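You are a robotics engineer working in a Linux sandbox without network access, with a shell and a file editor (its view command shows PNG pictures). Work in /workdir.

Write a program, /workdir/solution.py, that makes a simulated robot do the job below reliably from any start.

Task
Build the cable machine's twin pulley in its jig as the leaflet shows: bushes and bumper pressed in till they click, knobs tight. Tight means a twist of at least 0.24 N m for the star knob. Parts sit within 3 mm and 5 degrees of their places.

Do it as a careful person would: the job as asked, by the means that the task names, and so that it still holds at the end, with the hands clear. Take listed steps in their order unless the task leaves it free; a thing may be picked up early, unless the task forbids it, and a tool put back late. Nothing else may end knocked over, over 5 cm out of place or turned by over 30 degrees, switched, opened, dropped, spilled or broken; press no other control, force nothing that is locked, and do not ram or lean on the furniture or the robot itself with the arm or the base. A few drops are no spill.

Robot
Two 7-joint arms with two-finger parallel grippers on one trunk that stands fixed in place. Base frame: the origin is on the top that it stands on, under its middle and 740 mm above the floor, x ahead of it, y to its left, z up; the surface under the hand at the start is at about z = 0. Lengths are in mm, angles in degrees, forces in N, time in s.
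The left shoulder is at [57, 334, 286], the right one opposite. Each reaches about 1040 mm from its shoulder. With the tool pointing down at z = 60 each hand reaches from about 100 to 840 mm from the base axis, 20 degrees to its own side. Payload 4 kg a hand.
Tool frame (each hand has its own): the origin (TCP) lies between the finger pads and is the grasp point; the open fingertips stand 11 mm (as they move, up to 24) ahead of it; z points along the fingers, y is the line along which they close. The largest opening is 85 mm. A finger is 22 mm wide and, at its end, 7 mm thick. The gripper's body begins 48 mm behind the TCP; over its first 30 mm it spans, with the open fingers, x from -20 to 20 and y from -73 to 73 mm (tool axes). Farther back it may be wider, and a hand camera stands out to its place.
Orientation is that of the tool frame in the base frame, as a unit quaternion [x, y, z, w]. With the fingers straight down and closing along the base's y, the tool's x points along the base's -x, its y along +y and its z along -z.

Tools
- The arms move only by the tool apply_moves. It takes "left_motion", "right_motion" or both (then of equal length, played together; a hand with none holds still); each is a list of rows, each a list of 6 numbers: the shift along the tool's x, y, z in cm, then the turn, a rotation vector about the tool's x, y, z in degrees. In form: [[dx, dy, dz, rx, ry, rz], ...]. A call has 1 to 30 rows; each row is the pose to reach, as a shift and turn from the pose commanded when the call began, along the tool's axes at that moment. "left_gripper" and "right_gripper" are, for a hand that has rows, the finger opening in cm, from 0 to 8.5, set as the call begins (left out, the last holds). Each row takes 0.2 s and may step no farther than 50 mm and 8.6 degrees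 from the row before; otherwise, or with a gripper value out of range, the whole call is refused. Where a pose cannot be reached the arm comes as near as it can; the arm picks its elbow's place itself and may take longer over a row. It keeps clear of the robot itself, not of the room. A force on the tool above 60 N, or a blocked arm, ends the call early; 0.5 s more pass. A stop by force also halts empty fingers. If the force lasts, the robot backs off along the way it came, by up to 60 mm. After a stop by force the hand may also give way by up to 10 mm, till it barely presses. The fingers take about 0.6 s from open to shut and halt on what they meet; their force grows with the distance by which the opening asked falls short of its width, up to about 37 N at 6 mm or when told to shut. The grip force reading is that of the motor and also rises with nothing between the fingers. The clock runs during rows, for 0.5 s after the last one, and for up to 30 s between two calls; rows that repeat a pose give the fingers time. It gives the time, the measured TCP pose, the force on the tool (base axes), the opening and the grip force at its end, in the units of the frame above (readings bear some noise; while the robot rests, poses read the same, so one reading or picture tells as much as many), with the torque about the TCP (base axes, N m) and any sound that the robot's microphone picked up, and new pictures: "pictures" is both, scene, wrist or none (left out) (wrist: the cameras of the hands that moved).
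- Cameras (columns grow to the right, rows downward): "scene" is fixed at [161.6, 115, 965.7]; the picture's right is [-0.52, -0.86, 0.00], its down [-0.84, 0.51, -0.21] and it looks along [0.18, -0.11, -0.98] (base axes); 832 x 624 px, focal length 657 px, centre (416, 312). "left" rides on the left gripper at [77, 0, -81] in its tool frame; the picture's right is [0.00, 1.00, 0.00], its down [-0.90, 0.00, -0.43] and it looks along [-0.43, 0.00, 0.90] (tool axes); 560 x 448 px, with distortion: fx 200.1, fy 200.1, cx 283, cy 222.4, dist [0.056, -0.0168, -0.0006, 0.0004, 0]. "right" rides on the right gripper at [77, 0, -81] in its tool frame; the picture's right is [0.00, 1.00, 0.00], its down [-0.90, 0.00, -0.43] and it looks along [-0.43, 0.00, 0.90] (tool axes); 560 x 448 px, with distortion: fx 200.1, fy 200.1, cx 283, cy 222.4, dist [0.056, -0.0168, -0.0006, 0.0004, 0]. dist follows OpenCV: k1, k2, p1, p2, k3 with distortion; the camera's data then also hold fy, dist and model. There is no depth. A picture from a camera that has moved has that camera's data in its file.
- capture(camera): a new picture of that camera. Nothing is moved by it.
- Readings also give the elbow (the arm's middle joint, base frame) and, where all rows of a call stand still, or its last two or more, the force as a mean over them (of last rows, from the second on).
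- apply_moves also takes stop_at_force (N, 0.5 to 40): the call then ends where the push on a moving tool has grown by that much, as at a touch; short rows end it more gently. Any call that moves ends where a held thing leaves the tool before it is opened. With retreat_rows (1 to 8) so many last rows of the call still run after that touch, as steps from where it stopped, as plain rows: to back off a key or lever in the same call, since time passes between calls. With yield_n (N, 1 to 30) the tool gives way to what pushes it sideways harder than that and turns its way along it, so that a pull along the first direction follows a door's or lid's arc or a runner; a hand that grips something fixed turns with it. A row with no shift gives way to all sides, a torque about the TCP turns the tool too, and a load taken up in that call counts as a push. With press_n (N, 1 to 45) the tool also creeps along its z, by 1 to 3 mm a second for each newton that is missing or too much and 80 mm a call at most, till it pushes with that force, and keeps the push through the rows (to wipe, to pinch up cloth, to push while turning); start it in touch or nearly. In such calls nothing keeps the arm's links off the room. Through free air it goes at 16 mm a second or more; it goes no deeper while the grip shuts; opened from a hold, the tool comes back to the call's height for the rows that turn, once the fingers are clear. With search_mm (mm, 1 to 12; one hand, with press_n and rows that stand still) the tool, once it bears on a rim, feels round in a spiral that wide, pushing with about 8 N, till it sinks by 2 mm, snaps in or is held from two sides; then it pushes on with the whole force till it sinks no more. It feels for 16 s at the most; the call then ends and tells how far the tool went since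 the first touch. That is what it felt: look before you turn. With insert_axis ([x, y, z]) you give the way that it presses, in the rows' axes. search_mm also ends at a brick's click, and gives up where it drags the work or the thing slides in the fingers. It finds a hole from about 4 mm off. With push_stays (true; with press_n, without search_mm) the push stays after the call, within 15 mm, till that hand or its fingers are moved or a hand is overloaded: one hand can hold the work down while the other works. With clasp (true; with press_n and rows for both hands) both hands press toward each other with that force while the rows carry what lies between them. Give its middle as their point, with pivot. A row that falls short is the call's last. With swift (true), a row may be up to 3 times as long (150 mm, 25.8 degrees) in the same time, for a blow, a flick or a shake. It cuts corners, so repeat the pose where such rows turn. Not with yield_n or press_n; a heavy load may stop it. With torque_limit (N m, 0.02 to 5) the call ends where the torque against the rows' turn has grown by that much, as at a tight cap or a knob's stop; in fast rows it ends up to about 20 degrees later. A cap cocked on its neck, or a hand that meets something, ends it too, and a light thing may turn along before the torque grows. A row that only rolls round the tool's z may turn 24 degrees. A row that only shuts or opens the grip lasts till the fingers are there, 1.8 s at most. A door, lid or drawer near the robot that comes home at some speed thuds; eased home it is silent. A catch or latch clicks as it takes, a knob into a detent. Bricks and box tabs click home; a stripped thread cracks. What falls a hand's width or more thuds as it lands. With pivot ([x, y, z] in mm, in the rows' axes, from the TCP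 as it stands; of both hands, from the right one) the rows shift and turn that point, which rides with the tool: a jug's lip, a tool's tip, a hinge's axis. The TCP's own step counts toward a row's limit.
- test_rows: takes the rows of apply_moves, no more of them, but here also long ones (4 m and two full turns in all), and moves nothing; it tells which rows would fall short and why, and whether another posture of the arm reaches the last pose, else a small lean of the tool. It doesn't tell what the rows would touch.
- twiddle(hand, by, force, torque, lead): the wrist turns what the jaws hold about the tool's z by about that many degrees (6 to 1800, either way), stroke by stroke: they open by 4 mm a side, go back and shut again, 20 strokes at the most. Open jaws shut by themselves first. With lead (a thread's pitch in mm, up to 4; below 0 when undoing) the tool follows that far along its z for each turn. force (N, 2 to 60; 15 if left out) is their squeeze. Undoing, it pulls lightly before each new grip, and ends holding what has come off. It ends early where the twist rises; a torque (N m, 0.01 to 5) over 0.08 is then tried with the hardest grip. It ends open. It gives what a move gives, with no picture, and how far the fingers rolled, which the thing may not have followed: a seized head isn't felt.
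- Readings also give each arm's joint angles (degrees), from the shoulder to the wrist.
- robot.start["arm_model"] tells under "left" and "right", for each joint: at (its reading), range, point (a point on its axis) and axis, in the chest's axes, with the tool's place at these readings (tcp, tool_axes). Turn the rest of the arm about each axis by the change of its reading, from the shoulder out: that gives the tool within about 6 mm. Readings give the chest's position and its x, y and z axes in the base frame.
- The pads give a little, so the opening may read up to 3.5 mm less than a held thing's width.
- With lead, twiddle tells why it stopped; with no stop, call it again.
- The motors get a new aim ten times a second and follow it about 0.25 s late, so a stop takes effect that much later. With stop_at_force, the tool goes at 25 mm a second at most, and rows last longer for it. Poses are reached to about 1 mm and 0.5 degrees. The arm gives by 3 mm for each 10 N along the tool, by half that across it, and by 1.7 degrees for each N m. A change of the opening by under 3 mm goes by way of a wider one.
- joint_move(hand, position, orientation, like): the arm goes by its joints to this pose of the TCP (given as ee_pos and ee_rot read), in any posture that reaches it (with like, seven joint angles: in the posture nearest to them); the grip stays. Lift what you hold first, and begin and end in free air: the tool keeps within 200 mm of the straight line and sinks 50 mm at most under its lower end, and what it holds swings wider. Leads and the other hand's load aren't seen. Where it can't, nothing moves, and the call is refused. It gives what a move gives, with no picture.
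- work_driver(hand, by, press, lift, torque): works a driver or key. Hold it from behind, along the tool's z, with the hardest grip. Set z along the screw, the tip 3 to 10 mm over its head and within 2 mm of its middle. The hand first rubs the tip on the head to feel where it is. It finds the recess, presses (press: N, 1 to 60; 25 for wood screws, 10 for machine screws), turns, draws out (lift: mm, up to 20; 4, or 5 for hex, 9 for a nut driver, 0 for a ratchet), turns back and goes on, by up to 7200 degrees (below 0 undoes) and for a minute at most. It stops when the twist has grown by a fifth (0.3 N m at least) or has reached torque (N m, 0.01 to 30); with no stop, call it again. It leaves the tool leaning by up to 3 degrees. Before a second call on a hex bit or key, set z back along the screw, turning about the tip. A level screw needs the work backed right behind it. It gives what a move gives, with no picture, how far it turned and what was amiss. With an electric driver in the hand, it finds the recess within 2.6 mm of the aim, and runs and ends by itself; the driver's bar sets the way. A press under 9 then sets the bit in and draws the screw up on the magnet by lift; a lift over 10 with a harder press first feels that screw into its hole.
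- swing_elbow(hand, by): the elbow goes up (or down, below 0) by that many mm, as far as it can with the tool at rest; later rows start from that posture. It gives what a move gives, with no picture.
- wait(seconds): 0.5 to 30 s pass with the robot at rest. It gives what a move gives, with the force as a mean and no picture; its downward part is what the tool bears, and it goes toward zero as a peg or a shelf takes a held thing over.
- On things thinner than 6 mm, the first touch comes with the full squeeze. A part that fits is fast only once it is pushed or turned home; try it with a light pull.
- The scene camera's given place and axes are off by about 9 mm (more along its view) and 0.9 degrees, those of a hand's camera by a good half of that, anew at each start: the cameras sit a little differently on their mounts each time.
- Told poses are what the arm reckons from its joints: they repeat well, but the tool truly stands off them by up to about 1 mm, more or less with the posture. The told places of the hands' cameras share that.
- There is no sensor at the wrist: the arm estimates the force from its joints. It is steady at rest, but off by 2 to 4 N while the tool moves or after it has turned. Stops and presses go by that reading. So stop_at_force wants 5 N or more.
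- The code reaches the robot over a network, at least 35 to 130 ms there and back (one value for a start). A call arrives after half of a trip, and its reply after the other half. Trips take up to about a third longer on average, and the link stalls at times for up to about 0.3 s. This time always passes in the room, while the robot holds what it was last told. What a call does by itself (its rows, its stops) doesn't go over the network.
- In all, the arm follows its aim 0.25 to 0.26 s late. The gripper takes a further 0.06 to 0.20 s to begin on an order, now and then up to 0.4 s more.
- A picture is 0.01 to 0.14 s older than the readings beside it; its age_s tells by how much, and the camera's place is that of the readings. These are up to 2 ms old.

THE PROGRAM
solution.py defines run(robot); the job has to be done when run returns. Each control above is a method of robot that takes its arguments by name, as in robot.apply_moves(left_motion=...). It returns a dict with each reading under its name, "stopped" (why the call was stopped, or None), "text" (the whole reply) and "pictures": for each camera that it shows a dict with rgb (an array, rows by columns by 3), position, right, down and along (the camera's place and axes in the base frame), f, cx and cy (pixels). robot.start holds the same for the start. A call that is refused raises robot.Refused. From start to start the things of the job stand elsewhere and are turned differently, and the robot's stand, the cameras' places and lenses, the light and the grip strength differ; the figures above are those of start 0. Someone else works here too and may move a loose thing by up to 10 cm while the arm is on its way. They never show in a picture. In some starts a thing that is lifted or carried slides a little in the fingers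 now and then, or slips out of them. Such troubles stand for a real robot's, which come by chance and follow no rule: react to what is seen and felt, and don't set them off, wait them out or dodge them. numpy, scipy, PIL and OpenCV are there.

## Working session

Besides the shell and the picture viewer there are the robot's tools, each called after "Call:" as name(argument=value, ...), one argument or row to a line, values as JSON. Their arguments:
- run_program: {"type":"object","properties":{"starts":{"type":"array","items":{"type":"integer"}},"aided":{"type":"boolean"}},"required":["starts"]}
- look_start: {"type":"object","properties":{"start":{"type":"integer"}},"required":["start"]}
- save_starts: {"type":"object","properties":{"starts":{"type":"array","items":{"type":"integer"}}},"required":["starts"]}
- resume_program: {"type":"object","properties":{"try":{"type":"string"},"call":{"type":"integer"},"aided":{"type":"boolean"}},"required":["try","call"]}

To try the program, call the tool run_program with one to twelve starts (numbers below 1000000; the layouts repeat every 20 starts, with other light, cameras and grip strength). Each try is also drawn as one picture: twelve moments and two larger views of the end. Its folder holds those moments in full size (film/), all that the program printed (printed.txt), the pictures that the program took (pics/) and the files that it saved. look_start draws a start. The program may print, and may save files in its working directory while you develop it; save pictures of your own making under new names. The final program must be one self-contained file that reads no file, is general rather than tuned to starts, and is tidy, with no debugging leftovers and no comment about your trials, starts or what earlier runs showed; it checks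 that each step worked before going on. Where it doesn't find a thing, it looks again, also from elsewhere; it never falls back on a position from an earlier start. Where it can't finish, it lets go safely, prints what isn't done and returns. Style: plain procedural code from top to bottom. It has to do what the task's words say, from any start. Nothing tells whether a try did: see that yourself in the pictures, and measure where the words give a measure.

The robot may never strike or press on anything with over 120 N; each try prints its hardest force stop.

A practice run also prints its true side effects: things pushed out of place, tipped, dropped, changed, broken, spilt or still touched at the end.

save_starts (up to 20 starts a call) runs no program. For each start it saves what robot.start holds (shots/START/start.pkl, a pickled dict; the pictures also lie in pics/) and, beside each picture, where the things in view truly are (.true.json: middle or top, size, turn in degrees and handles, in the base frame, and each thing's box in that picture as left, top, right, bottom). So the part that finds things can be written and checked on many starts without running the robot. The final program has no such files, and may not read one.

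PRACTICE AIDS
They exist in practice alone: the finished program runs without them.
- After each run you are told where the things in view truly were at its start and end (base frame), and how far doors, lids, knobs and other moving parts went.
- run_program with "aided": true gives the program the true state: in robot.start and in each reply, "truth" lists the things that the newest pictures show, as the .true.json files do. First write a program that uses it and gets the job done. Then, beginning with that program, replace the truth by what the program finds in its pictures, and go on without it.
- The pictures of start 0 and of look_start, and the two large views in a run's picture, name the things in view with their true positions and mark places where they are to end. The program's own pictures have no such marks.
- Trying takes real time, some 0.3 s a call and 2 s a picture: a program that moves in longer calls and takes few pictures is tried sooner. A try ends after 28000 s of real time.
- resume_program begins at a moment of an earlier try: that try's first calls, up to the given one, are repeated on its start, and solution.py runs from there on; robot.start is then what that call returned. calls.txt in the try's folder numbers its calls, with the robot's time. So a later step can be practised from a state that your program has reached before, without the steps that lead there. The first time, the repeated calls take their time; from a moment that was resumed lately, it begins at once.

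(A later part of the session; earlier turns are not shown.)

```bash
cd /workdir && cut -c1-330 runs/016_start17/log.txt | grep -v HEARD; cat runs/016_start17/printed.txt
```

```text
[1] start (134.0, [376.0, 14.0, 63.0], [54.0, 72.0])
[36] free [0.33, 0.31, 0.26, 0.29, 0.27, 0.28, 0.24, 0.13, 0.13, 0.16, 0.16, 0.09, 0.13, 0.16, 0.08, 0.28, 0.28, 0.13, 0.15, 0.07, 0.16, 0.27, 0.13, 0.03, 0.12, 0.14, 0.07, 0.02, 0.03, 0.06]
[44]    STOPPED stopped in row 1 (right hand): the held thing left the tool; the commanded pose is now the measured one
[63]    STOPPED stopped in row 1 (right hand): the held thing left the tool; the commanded pose is now the measured one
[73] F 12 8.6 7.4 42 46 45 43 34 33 36 25 22 15 14 25 24 31 35 31 21 22 21 24 11 19 11 25 26 21 21 9 10 -2  (134.0, [376.0, 14.0, 63.0], [54.0, 72.0])
[110] F 16 11.2 9.6 37 33 43 49 60 54 51 52 42 30 36 41 43 43 33 35 30 21 19 26 43 24 33 28 20 10 7 -7 3 26  (132.0, [376.0, 14.0, 63.0], [54.0, 72.0])
[147] F 20 12.8 12.3 28 35 43 57 31 49 43 41 36 28 21 42 37 37 49 38 25 14 7 1 17 26 31 32 28 27 23 22 21 35  (130.0, [376.0, 14.0, 63.0], [54.0, 72.0])
[184] F 24 20.2 16.4 45 39 49 62 51 47 45 48 45 48 39 50 53 52 40 44 46 35 37 17 6 34 28 35 30 28 24 16 4 -2  (127.0, [376.0, 14.0, 63.0], [54.0, 72.0])
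[221] F 28 23.8 22.6 52 39 38 52 68 70 65 56 55 51 35 37 33 66 63 50 56 52 47 42 25 17 35 53 49 42 23 27 21 9  (120.0, [376.0, 14.0, 63.0], [54.0, 72.0])
[258] F 34 25.6 25.2 53 42 35 28 30 63 61 63 57 48 34 24 27 9 49 57 36 41 38 28 25 20 10 36 49 44 19 28 19 17  (116.0, [376.0, 14.0, 63.0], [54.0, 72.0])
[295] F 44 44.2 43.2 87 93 90 53 65 46 36 83 100 105 103 110 111 92 84 65 62 46 38 27 40 74 86pop(0.0 1.9) 74 56 48 42 15 21 15snap(-1.4 1.0)  (90.0, [376.0, 14.0, 63.0], [54.0, 72.0])
[295] popped False
[302] pull [0.7, 1.1, -8.8]  (90.0, [376.0, 14.0, 63.0], [54.0, 72.0])
[303] back [-0.5, -0.7, 0.6] 
[305] undo -0.38  (98.0, [376.0, 14.0, 63.0], [54.0, 72.0])
[307] undo -0.28  (106.0, [376.0, 14.0, 63.0], [54.0, 72.0])
[309] undo -0.35 pop (114.0, [376.0, 14.0, 63.0], [54.0, 72.0])
[311] undo -0.21 pop (122.0, [376.0, 14.0, 63.0], [54.0, 72.0])
[313] undo -0.23  (130.0, [376.0, 14.0, 63.0], [54.0, 72.0])
[315] undo -0.13  (138.0, [376.0, 14.0, 63.0], [54.0, 72.0])
[317] undo 0.03  (146.0, [376.0, 14.0, 63.0], [54.0, 72.0])
[319] undo 0.07  (155.0, [376.0, 14.0, 63.0], [54.0, 72.0])
[321] undo 0.11  (163.0, [376.0, 14.0, 63.0], [54.0, 72.0])
[323] undo 0.22  (171.0, [376.0, 14.0, 63.0], [54.0, 72.0])
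[325] undo 0.14  (179.0, [376.0, 14.0, 63.0], [54.0, 72.0])
[327] undo 0.15  (-173.0, [376.0, 14.0, 63.0], [54.0, 72.0])
[330] None  (28.0, [376.0, 14.0, 64.0], [55.0, 73.0])
[335] press cover  [376.2  41.6  78.3 -90.   -0.2]
[337] [('short spacer', [376.0, 14.0, 15.0]), ('pulley wheel', [376.0, 106.0, 30.0]), ('cable guard', [375.0, 152.0, 30.0]), ('short spacer', [376.0, 106.0, 15.0]), ('pulley wheel', [376.0, 14.0, 30.0]), ('cable guard', [376.0, -30.0, 30.0]), ('long spacer', [376.0, 61.0, 30.0]), ('cover plate', [376.0, 61.0, 52.0]), ('brass bus
```

```bash
cd /workdir && ls && wc -l src/*.py && cat build.sh
```

```text
__pycache__
build.sh
dev
pics
runs
shots
solution.py
src
start0
truth.py
v
   57 src/a_head.py
  139 src/b_move.py
   91 src/c_camera.py
  109 src/d_plates.py
   92 src/e_parts.py
  103 src/f_room.py
   74 src/g_survey.py
  235 src/h_handle.py
  190 src/i_fit.py
 1090 total
#!/bin/sh
cd /workdir && cat src/*.py dev/rec.py > solution.py && python3 -m py_compile solution.py
```

```bash
cd /workdir && cat src/a_head.py src/b_move.py src/c_camera.py
```

```text
"""Builds the twin pulley in its jig: spacers, wheels, bushes, tubes, cover, knobs, bumper."""
import cv2
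import numpy as np
from scipy import ndimage
from scipy.optimize import least_squares
from scipy.spatial.transform import Rotation

SIDE = {"left": 1, "right": -1}
OTHER = {"left": "right", "right": "left"}
SHOULDER = {"left": np.array([57.0, 334.0, 286.0]), "right": np.array([57.0, -334.0, 286.0])}
CAMERA_MOUNT = np.array([77.0, 0.0, -81.0])
UP = np.array([0.0, 0.0, 1.0])

PLATE = (212.0, 52.0)                   # length and width of the frame's plate and of the cover
JIG = (248.0, 84.0)
PLATE_HEIGHTS = {"frame": (5.0, 10.0), "cover": (12.0, 17.0)}
POSTS = {-91.0: 56.0, -46.0: 71.0, 0.0: 64.0, 46.0: 71.0, 91.0: 56.0}     # place along the frame: height of the top
COVER_HOLES = {-91.0: 3.75, -46.0: 5.5, 0.0: 4.5, 46.0: 5.5, 91.0: 3.75}  # place along the cover: radius

# For each kind of part: its height, width and bore, how high on it the fingertips grip, how high its
# foot is when it is let go and when it is fitted, the round edges that show from above as
# (height, radius), and the zones of its top as (inner radius, outer radius, colour).
PARTS = {
    "short spacer": {"height": 10, "width": 21, "bore": 11, "grip": 2, "release": 10, "seat": 10,
                     "rings": [(10, 10.5), (10, 5.5)],
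                     "zones": [(6.5, 9.5, "grey"), (12, 17, "grey")]},
    "wheel": {"height": 20, "width": 57, "bore": 18, "grip": 3, "release": 20, "seat": 20,
              "rings": [(20, 28.5), (20, 28.5), (20, 9.0)],
              "zones": [(0, 27, "dim"), (32, 40, "grey")]},
    "bush": {"height": 28, "width": 24, "bore": 10.5, "grip": 10, "release": 33, "seat": 21,
             "rings": [(28, 12.0), (28, 5.0)],
             "zones": [(0, 3.5, "dark"), (6.5, 11, "brass")]},
    "long spacer": {"height": 39, "width": 15.5, "bore": 8.5, "grip": 20, "release": 10, "seat": 10,
                    "rings": [(39, 7.5), (39, 4.4), (39, 4.4)],
                    "zones": [(0, 3, "dark"), (5.5, 11, "grey")]},
    "guard": {"height": 39, "width": 15.5, "bore": 7, "grip": 20, "release": 10, "seat": 10,
              "rings": [(39, 7.7), (39, 3.6)],
              "zones": [(0, 2.5, "dark"), (4.5, 7, "red")]},
    "knob": {"height": 18, "width": 32, "bore": 10, "grip": 3, "release": 64, "seat": 54,
             "rings": [(18, 7.6), (18, 5.0)],
             "zones": [(0, 3.5, "dark"), (5.5, 7, "brass"), (9.5, 13, "dim")]},
    "bumper": {"height": 18, "width": 21, "bore": 0, "grip": 2.5, "release": 55, "seat": 55,
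               "rings": [(18, 8.0), (13, 10.6), (0, 10.6)],
               "zones": [(0, 8, "blue"), (16, 20, "grey")]},
}
COVER = {"height": 5, "width": PLATE[1], "bore": 9, "grip": -9, "release": 49, "seat": 49}

# The leaflet's order: which part goes on the post at which place along the frame.
STEPS = [("short spacer", -46.0), ("short spacer", 46.0), ("wheel", -46.0), ("wheel", 46.0),
         ("bush", -46.0), ("bush", 46.0), ("long spacer", 0.0), ("guard", -91.0), ("guard", 91.0),
         ("cover", 0.0), ("knob", -46.0), ("knob", 46.0), ("bumper", 0.0)]
KNOB_TIGHT = 0.24
KNOB_TORQUE = 0.35
KNOB_PITCH = 1.5

state = {}


# ---------------------------------------------------------------- moving the arms
# A pose is [x, y, z, yaw, pitch]: the tool points down, is turned by yaw about the
# vertical and leans by pitch about the line along which the fingers close.

def about_z(degrees):
    return Rotation.from_euler("z", degrees, degrees=True).as_matrix()


def tool_axes(yaw, pitch=0.0):
    return about_z(yaw) @ np.diag([-1.0, 1.0, -1.0]) @ Rotation.from_euler("y", pitch, degrees=True).as_matrix()


def wrap(degrees, period=360.0):
    return (degrees + period / 2) % period - period / 2


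def tip_reach(opening):
    """How far the fingertips stand ahead of the TCP at this opening."""
    return np.sqrt(57.1 ** 2 - (opening / 2 - 5.1) ** 2) - 32.3


def call(control, **arguments):
    reply = getattr(state["robot"], control)(**arguments)
    if "left_ee_pos" in reply:
        state["reply"] = reply
    return reply


def reading(hand, name):
    return state["reply"][f"{hand}_{name}"]


def tool(hand):
    """The measured place and axes of the tool."""
    place = np.array(reading(hand, "ee_pos"), float) + state["offset"][hand]
    return place, Rotation.from_quat(reading(hand, "ee_rot")).as_matrix()


def azimuth(hand, point):
    return np.degrees(np.arctan2(point[1] - SHOULDER[hand][1], point[0] - SHOULDER[hand][0]))


def pose(hand):
    """The measured pose, with the yaw counted the way the wrist is wound."""
    place, axes = tool(hand)
    yaw = np.degrees(np.arctan2(-axes[0, 1], axes[1, 1]))
    pitch = np.degrees(np.arctan2(axes[2, 0], -axes[2, 2]))
    wound = azimuth(hand, place) + SIDE[hand] * (158 - reading(hand, "joint angles")[6])
    return np.r_[place, wound + wrap(yaw - wound), pitch]


def raised(start, z):
    return np.r_[start[:2], z, start[3:]]


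def in_steps(start, path, step, turn=8.0):
    """Cuts a path of poses into steps of at most so many mm and degrees."""
    steps = []
    for goal in path:
        change = np.asarray(goal, float) - start
        rolls_only = np.linalg.norm(change[:3]) < 1e-6 and abs(change[4]) < 1e-6 and abs(start[4]) < 1e-6
        count = max(np.linalg.norm(change[:3]) / step, np.hypot(*change[3:]) / (2.5 * turn if rolls_only else turn), 1)
        count = int(np.ceil(count))
        steps += [start + change * (i + 1) / count for i in range(count)]
        start = start + change
    return steps


def as_rows(hand, poses):
    """Poses in the base frame as rows from where the tool stands."""
    place, axes = tool(hand)
    rows, before = [], np.zeros(3)
    for goal in poses:
        turn = Rotation.from_matrix(axes.T @ tool_axes(goal[3], goal[4])).as_rotvec(degrees=True)
        other_way = turn * (1 - 360 / max(np.linalg.norm(turn), 1e-9))
        before = min((turn, other_way), key=lambda way: np.linalg.norm(way - before))
        rows.append([float(value) for value in np.r_[axes.T @ (goal[:3] - place) / 10, before]])
    return rows


def move(hand, *path, opening=None, step=45.0, turn=8.0, rest=0, **options):
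    """Moves along a path of poses; the reply tells whether the call was stopped on the way."""
    steps = in_steps(pose(hand), path, step, turn)
    steps += steps[-1:] * rest
    if opening is not None:
        options[f"{hand}_gripper"] = float(np.clip(opening, 0, 85)) / 10
    while steps:
        part, steps = steps[:30], steps[30:]
        reply = call("apply_moves", **{f"{hand}_motion": as_rows(hand, part)}, **options)
        if reply["stopped"] or "out of reach" in reply["text"]:
            break
    return reply


def settle(hand, goal):
    """Takes out what is left over after a long move."""
    for _ in range(3):
        error = np.abs(pose(hand) - goal)
        if error[:2].max() < 0.2 and error[2] < 0.6 and error[3:].max() < 0.2:
            break
        move(hand, goal, rest=1)


def move_both(goals):
    """Moves both hands at once, each straight to its pose."""
    starts = {hand: pose(hand) for hand in goals}
    count = max(len(in_steps(starts[hand], [goals[hand]], 45.0)) for hand in goals)
    for first in range(0, count, 30):
        shares = np.arange(first + 1, min(first + 30, count) + 1) / count
        call("apply_moves", **{f"{hand}_motion": as_rows(hand, [starts[hand] + (goals[hand] - starts[hand]) * share
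                                                               for share in shares]) for hand in goals})


def reachable(hand, *path):
    steps = in_steps(pose(hand), path, 150.0, 45.0)
    return "fall short" not in state["robot"].test_rows(**{f"{hand}_motion": as_rows(hand, steps[:30])})["text"]


def take_posture(hand, goal, angles):
    """Goes straight up, clear of all that stands on the bench, then by the joints into a known posture."""
    if pose(hand)[2] < goal[2] - 10:
        move(hand, raised(pose(hand), goal[2]))
    try:
        call("joint_move", hand=hand, position=[float(value) for value in goal[:3]], like=angles,
             orientation=[float(value) for value in Rotation.from_matrix(tool_axes(*goal[3:])).as_quat()])
    except state["robot"].Refused:
        move(hand, goal)


def park(hand):
    """Takes the arm out of the other's way."""
    goal = np.array([340.0, SIDE[hand] * 620.0, 365.0, SIDE[hand] * 120.0, 0.0])
    start = pose(hand)
    if np.linalg.norm(start[:3] - goal[:3]) > 20:
        if start[2] < 340:
            move(hand, [min(max(start[0], 330), 380), start[1], 365, start[3], 0])
        take_posture(hand, goal, [-87, 22, -59, 84, 19, 85, 88])



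# ---------------------------------------------------------------- pictures

def as_view(hand, picture):
    """A hand camera's picture, scaled so that the bench is a grey of 1, with the gripper masked out."""
    told = Rotation.from_matrix(np.array([picture["right"], picture["down"], picture["along"]], float).T).as_matrix()
    image = picture["rgb"].astype(np.float32)
    view = {"hand": hand, "place": np.array(picture["position"], float), "axes": told,
            "focal": np.array([picture["f"], picture.get("fy", picture["f"])]),
            "middle": np.array([picture["cx"], picture["cy"]]), "distortion": picture.get("dist", [0] * 5),
            "image": image / np.median(image[:250:3, ::3].reshape(-1, 3), axis=0).astype(np.float32),
            "clear": np.ones(image.shape[:2], np.uint8)}
    view["tool_axes"] = tool(hand)[1]
    view["tool_place"] = view["place"] - view["tool_axes"] @ CAMERA_MOUNT
    half, tip = reading(hand, "opening") / 2, tip_reach(reading(hand, "opening"))
    for side in (-1, 1):
        finger = [[x, side * (half + y), tip + z] for x in (-11, 11) for y in (0, 8) for z in (0, -60)]
        link = [[x, side * y, z] for x in (-14, 14) for y, z in ((half + 2, tip - 38), (half + 30, tip - 34), (80, -62), (5, -62))]
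        for shape in (finger, link):
            hide(view, view["tool_place"] + np.array(shape) @ view["tool_axes"].T, 9)
    view["clear"][395:] = 0
    return view


def look(hand):
    return as_view(hand, call("capture", camera=hand)["pictures"][hand])


def camera(view, mount=None):
    """The camera's place and axes, with the error of its mount taken out."""
    mount = state["mount"][view["hand"]] if mount is None else mount
    return view["place"] + view["axes"] @ mount[:3], view["axes"] @ Rotation.from_rotvec(np.radians(mount[3:])).as_matrix()


def project(view, points, mount=None):
    place, axes = camera(view, mount)
    seen = (np.asarray(points, float) - place) @ axes
    x, y = (np.clip(seen[..., i] / np.maximum(seen[..., 2], 1e-3), -1.7, 1.7) for i in (0, 1))
    k1, k2, p1, p2, k3 = view["distortion"]
    r2 = np.minimum(x * x + y * y, 3.5)
    gain = 1 + r2 * (k1 + r2 * (k2 + r2 * k3))
    bent = [x * gain + 2 * p1 * x * y + p2 * (r2 + 2 * x * x), y * gain + p1 * (r2 + 2 * y * y) + 2 * p2 * x * y]
    return np.stack(bent, -1) * view["focal"] + view["middle"]


def hide(view, points, margin):
    """Masks out what a convex thing with these corners covers."""
    hull = cv2.convexHull(project(view, points).astype(np.int32))
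    cv2.fillConvexPoly(view["clear"], hull, 0)
    cv2.polylines(view["clear"], [hull], True, 0, 2 * margin)


def sample(view, pixels):
    """The colours at a two-dimensional array of pixels, and whether each is in clear sight."""
    pixels = pixels.astype(np.float32)
    colours = cv2.remap(view["image"], pixels, None, cv2.INTER_CUBIC, borderMode=cv2.BORDER_REPLICATE)
    return colours, cv2.remap(view["clear"], pixels, None, cv2.INTER_NEAREST) > 0


def grid(middle, half, step):
    """Points of a level patch; the first index runs along x, the second along y."""
    half = np.broadcast_to(half, 2)
    xs, ys = (middle[i] + step * np.arange(-int(half[i] / step), int(half[i] / step) + 1) for i in (0, 1))
    return np.stack(np.meshgrid(xs, ys, indexing="ij"), -1)


def at_height(points, z):
    points = np.asarray(points, float)[..., :2]
    return np.concatenate([points, np.broadcast_to(z, points.shape[:-1])[..., None]], -1)


def from_above(view, patch, z):
    """The picture as seen from straight above on a level patch at this height."""
    return sample(view, project(view, at_height(patch, z)))


def tint(colours, name):
    """How surely, from 0 to 1, the colours are of the named kind."""
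    red, green, blue = (np.maximum(colours[..., i], 0) for i in range(3))
    top = np.maximum(np.maximum(red, green), blue) + 0.12
    if name == "dark":
        return np.clip((0.85 - top) / 0.3, 0, 1)
    if name in ("grey", "dim"):
        plain = np.clip((0.3 - (top - 0.12 - np.minimum(np.minimum(red, green), blue)) / top) / 0.15, 0, 1)
        return plain * np.clip((top - 0.35) / 0.2 if name == "grey" else (1.05 - top) / 0.3, 0, 1)
    margin = {"red": np.minimum(red - green - 0.15 * top, 0.3 * top + 2 * (blue - green)),
              "blue": blue - np.maximum(red, green) - 0.05 * top,
              "brass": np.minimum(1.5 * (green - blue), 1.5 * (red - green)),
              "lime": np.minimum(green - blue - 0.2 * top, 0.45 * top + 2 * (green - red))}[name]
    return np.clip(margin / top / 0.25, 0, 1)
```

```bash
cd /workdir && cat src/d_plates.py src/e_parts.py
```

```text
# ---------------------------------------------------------------- the frame and the cover
# A plate's place is [x, y, heading]; its long side runs along the heading.

def on_plate(plate, along, across=0.0):
    cos, sin = np.cos(np.radians(plate[2])), np.sin(np.radians(plate[2]))
    return np.stack([plate[0] + along * cos - across * sin, plate[1] + along * sin + across * cos], -1)


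def plate_coordinates(plate, points):
    return (np.asarray(points, float)[..., :2] - plate[:2]) @ about_z(plate[2])[:2, :2]


def spot_plate(views, name, z):
    """Roughly where a dark (frame) or lime (cover) oblong lies, or None."""
    patch = grid((400, 0), (400, 560), 4.0)
    total, count = 0.0, 0.0
    for view in views:
        colours, clear = from_above(view, patch, z)
        total, count = total + (2 * tint(colours, "dark" if name == "frame" else "lime") - 1) * clear, count + clear
    evidence = (total / np.maximum(count, 1)).astype(np.float32)
    best, found = 0.5, None
    for heading in range(0, 180, 3):
        along, across = np.abs(np.moveaxis(plate_coordinates(np.array([0, 0, heading]), grid((0, 0), 130, 4.0)), -1, 0))
        inside = (along < PLATE[0] / 2) & (across < PLATE[1] / 2)
        border = (along < PLATE[0] / 2 + 18) & (across < PLATE[1] / 2 + 18) & ~inside
        score = cv2.filter2D(evidence, -1, (inside / inside.sum() - border / border.sum()).astype(np.float32) / 2)
        if score.max() > best:
            best, found = score.max(), np.r_[patch[np.unravel_index(score.argmax(), score.shape)], heading]
    return found


def plate_outline(name):
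    """Points on a plate's outline and holes, with the way out of the plate, as along and across."""
    length, width = PLATE
    along, across = np.linspace(-0.47, 0.47, 40) * length, np.linspace(-0.4, 0.4, 12) * width
    outline = [[s, side * width / 2, 0, side] for side in (-1, 1) for s in along]
    outline += [[side * length / 2, t, side, 0] for side in (-1, 1) for t in across]
    if name == "cover":
        ways = [(np.cos(angle), np.sin(angle)) for angle in np.arange(10) * np.pi / 5]
        outline += [[s + radius * c, radius * d, -c, -d] for s, radius in COVER_HOLES.items() for c, d in ways]
    return np.array(outline, float)


def find_edges(view, name, plate, heights, reach):
    """Where the picture shows the plate's edges, within reach (mm) of where they are expected."""
    outline = plate_outline(name)
    points = on_plate(plate, outline[:, 0], outline[:, 1])
    ways = on_plate(np.r_[0, 0, plate[2]], outline[:, 2], outline[:, 3])
    facing = ((camera(view)[0][:2] - points) * ways).sum(1) > 0
    hole = np.abs(outline[:, 0]) / PLATE[0] + np.abs(outline[:, 1]) / PLATE[1] < 0.49
    behind_lugs = (np.abs(outline[:, 0]) > 58) & (name == "frame")
    z = np.where(facing, *heights)
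    shifts = np.linspace(-1, 1, 61) * (reach + 3)
    line = project(view, at_height(points[:, None] + shifts[:, None] * ways[:, None], z[:, None]))
    colours, clear = sample(view, line)
    level = np.minimum(colours.mean(-1), 1.3) if name == "frame" else 2.0 * (colours[..., 2] - colours[..., :2].mean(-1))
    slope = ndimage.gaussian_filter1d(level, 0.7 / (shifts[1] - shifts[0]), axis=1, order=1, mode="nearest")
    allowed = np.abs(shifts) <= np.where(hole, min(reach, 2.5), reach)[:, None]
    rows, peak = np.arange(len(line)), np.where(allowed, slope, -1).argmax(1)
    weight = np.maximum(slope - 0.6 * slope[rows, peak, None], 0) * (np.abs(shifts - shifts[peak, None]) < 2.5)
    pixels = (line * weight[..., None]).sum(1) / (weight.sum(1)[:, None] + 1e-9)
    tangent = project(view, at_height(points + ways[:, ::-1] * [0.2, -0.2], z)) - line[:, 30]
    normals = tangent[:, ::-1] * [1, -1] / (np.linalg.norm(tangent, axis=1)[:, None] + 1e-9)
    normals *= np.sign((normals * (line[:, 31] - line[:, 30])).sum(1))[:, None]
    good = clear.all(1) & (slope[rows, peak] / (shifts[1] - shifts[0]) > 0.08) & ~(facing & (hole | behind_lugs))
    good &= ~hole | (reach < 4)
    return outline[good], z[good], pixels[good], normals[good]


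def edge_misfit(view, edges, plate, mount, bleed):
    outline, z, pixels, normals = edges
    expected = project(view, at_height(on_plate(plate, outline[:, 0], outline[:, 1]), z), mount)
    return ((expected - pixels) * normals).sum(1) + bleed


def calibrate(hand, views):
    """Fits the camera's mount and the places of both plates to pictures taken from several sides."""
    names = ("frame", "cover")
    guess = np.r_[state["mount"][hand], state["frame"], state["cover"], 0, 0]
    for reach in (14, 8, 4, 2.5, 2):
        state["mount"][hand] = guess[:6]
        edges = [(view, i, find_edges(view, name, guess[6 + 3 * i:9 + 3 * i], PLATE_HEIGHTS[name], reach))
                 for view in views for i, name in enumerate(names)]

        def misfit(x):
            return np.concatenate([edge_misfit(view, found, x[6 + 3 * i:9 + 3 * i], x[:6], x[12 + i])
                                   for view, i, found in edges] + [x[:6] / [10, 10, 10, 1, 1, 1], x[12:]])

        fit = least_squares(misfit, guess, loss="cauchy", f_scale=max(reach / 6, 0.4))
        guess = fit.x
    state["mount"][hand] = guess[:6]
    state["bleed"][hand] = dict(zip(names, guess[12:]))
    state["frame"], state["cover"] = guess[6:9], guess[9:12]
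    return len(fit.fun) > 400 and np.median(np.abs(fit.fun)) < 0.6


def fit_plate(view, name, guess, heights, reaches=(6, 3, 2)):
    """The exact place of a plate that lies near the guess, or None where its edges don't show there."""
    bleed = state["bleed"][view["hand"]][name]
    for reach in reaches:
        edges = find_edges(view, name, guess, heights, reach)
        if len(edges[0]) < 25:
            return None
        fit = least_squares(lambda plate: edge_misfit(view, edges, plate, None, bleed), guess,
                            loss="cauchy", f_scale=max(reach / 6, 0.4))
        guess = fit.x
    return guess if np.median(np.abs(fit.fun)) < 0.8 else None


# ---------------------------------------------------------------- finding the loose parts

def edge_directions(colours, step):
    """Each point's edge as a vector at twice the edge's angle, so that both ways of a step count alike."""
    image = np.sqrt(np.clip(colours, 0.02, 1.6))
    dx, dy = (ndimage.gaussian_filter(image, (0.6 / step, 0.6 / step, 0), order=order) / step
              for order in ((1, 0, 0), (0, 1, 0)))
    xx, yy, xy = (dx * dx).sum(-1), (dy * dy).sum(-1), (dx * dy).sum(-1)
    size = np.sqrt(xx + yy) + 1e-6
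    return np.stack([xx - yy, 2 * xy], -1) / (size * (size + 0.05))[..., None]


def round_mean(field, step, inner, outer):
    """The mean of a field over a ring round each point; of edge directions, how well they follow the ring."""
    x, y = np.moveaxis(grid((0, 0), outer + step, step), -1, 0)
    radius, angle = np.hypot(x, y), np.arctan2(y, x)
    ring = np.clip((outer - radius) / step + 0.5, 0, 1) * np.clip((radius - inner) / step + 0.5 + (inner <= 0), 0, 1)
    ring /= ring.sum()
    if field.ndim == 2:
        return cv2.filter2D(field, -1, ring, borderType=cv2.BORDER_CONSTANT)
    return sum(cv2.filter2D(field[..., i], -1, ring * wave(2 * angle), borderType=cv2.BORDER_CONSTANT)
               for i, wave in enumerate((np.cos, np.sin)))


def level_evidence(views, patch, z, tints):
    """Edges and colours on a level patch, averaged over the views that see each point, the nearer ones more."""
    step = patch[1, 0, 0] - patch[0, 0, 0]
    sums, total = {name: 0.0 for name in ("edges", *tints)}, 1e-9
    for view in views:
        colours, clear = from_above(view, patch, z)
        offsets = at_height(patch, z) - camera(view)[0]
        weight = (clear * (offsets[..., 2] * 300) ** 2 / (offsets ** 2).sum(-1) ** 2).astype(np.float32)
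        total = total + weight
        sums["edges"] = sums["edges"] + edge_directions(colours, step) * weight[..., None]
        for name in tints:
            sums[name] = sums[name] + tint(colours, name) * weight
    return {name: np.asarray(field / (total[..., None] if name == "edges" else total), np.float32) for name, field in sums.items()}


def part_scores(views, kind, patch, lift=0.0):
    """How well the edges and how well the colours speak for such a part standing at each point."""
    part, step = PARTS[kind], patch[1, 0, 0] - patch[0, 0, 0]
    tints = {name for _, _, name in part["zones"]}
    levels = {z: level_evidence(views, patch, z + lift, tints if z == part["height"] else ()) for z in {z for z, _ in part["rings"]}}
    edges = np.mean([round_mean(levels[z]["edges"], step, radius - step / 2, radius + step / 2) for z, radius in part["rings"]], 0)
    zones = [round_mean(levels[part["height"]][name], step, inner, outer) for inner, outer, name in part["zones"]]
    return edges, zones


def likeness(views, kind, patch, lift=0.0):
    edges, zones = part_scores(views, kind, patch, lift)
    return np.clip(edges, 0, 1) * np.prod([np.clip(zone / 0.7, 0, 1) for zone in zones], 0)


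def peaks(score, patch, least):
    tops = np.argwhere((score == ndimage.maximum_filter(score, 9)) & (score > least))
    return sorted(((float(score[i, j]), patch[i, j]) for i, j in tops), key=lambda peak: -peak[0])


def pinpoint(views, kind, near, lift=0.0, reach=5.0):
    """The exact place of a part that stands near this point, and how much it looks like that part."""
    size = max(outer for _, outer, _ in PARTS[kind]["zones"])
    patch = grid(near, reach + size + 4, 0.4)
    score = likeness(views, kind, patch, lift) * (np.linalg.norm(patch - near[:2], axis=-1) <= reach)
    weight = np.maximum(score - 0.85 * score.max(), 0) + 1e-12
    weight *= np.linalg.norm(patch - patch.reshape(-1, 2)[score.argmax()], axis=-1) < 2
    return (patch * weight[..., None]).sum((0, 1)) / weight.sum(), float(score.max())


def on_jig(points, margin=0.0):
    return (np.abs(plate_coordinates(state["frame"], points)) < np.array(JIG) / 2 + margin).all(-1)


def on_cover(points, margin=0.0):
    return (np.abs(plate_coordinates(state["cover"], points)) < np.array(PLATE) / 2 + margin).all(-1)


def find_parts(views, patch):
    """The parts still wanted that stand on this patch of the bench; each spot goes to the kind that suits it best."""
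    spots = [(score, kind, place) for kind in PARTS
             for score, place in peaks(likeness(views, kind, patch), patch, 0.24)
             if not on_jig(place) and not on_cover(place, -6)]
    taken, found = [], []
    for score, kind, place in sorted(spots, key=lambda spot: -spot[0] * (0.85 if "spacer" in spot[1] else 1)):
        if any(np.linalg.norm(place - other) < width / 2 + 5 for other, width in taken):
            continue
        taken.append((place, PARTS[kind]["width"]))
        if sum(part["kind"] == kind for part in found) < state["wanted"].count(kind):
            found.append({"kind": kind, "place": place, "score": score})
    return found
```

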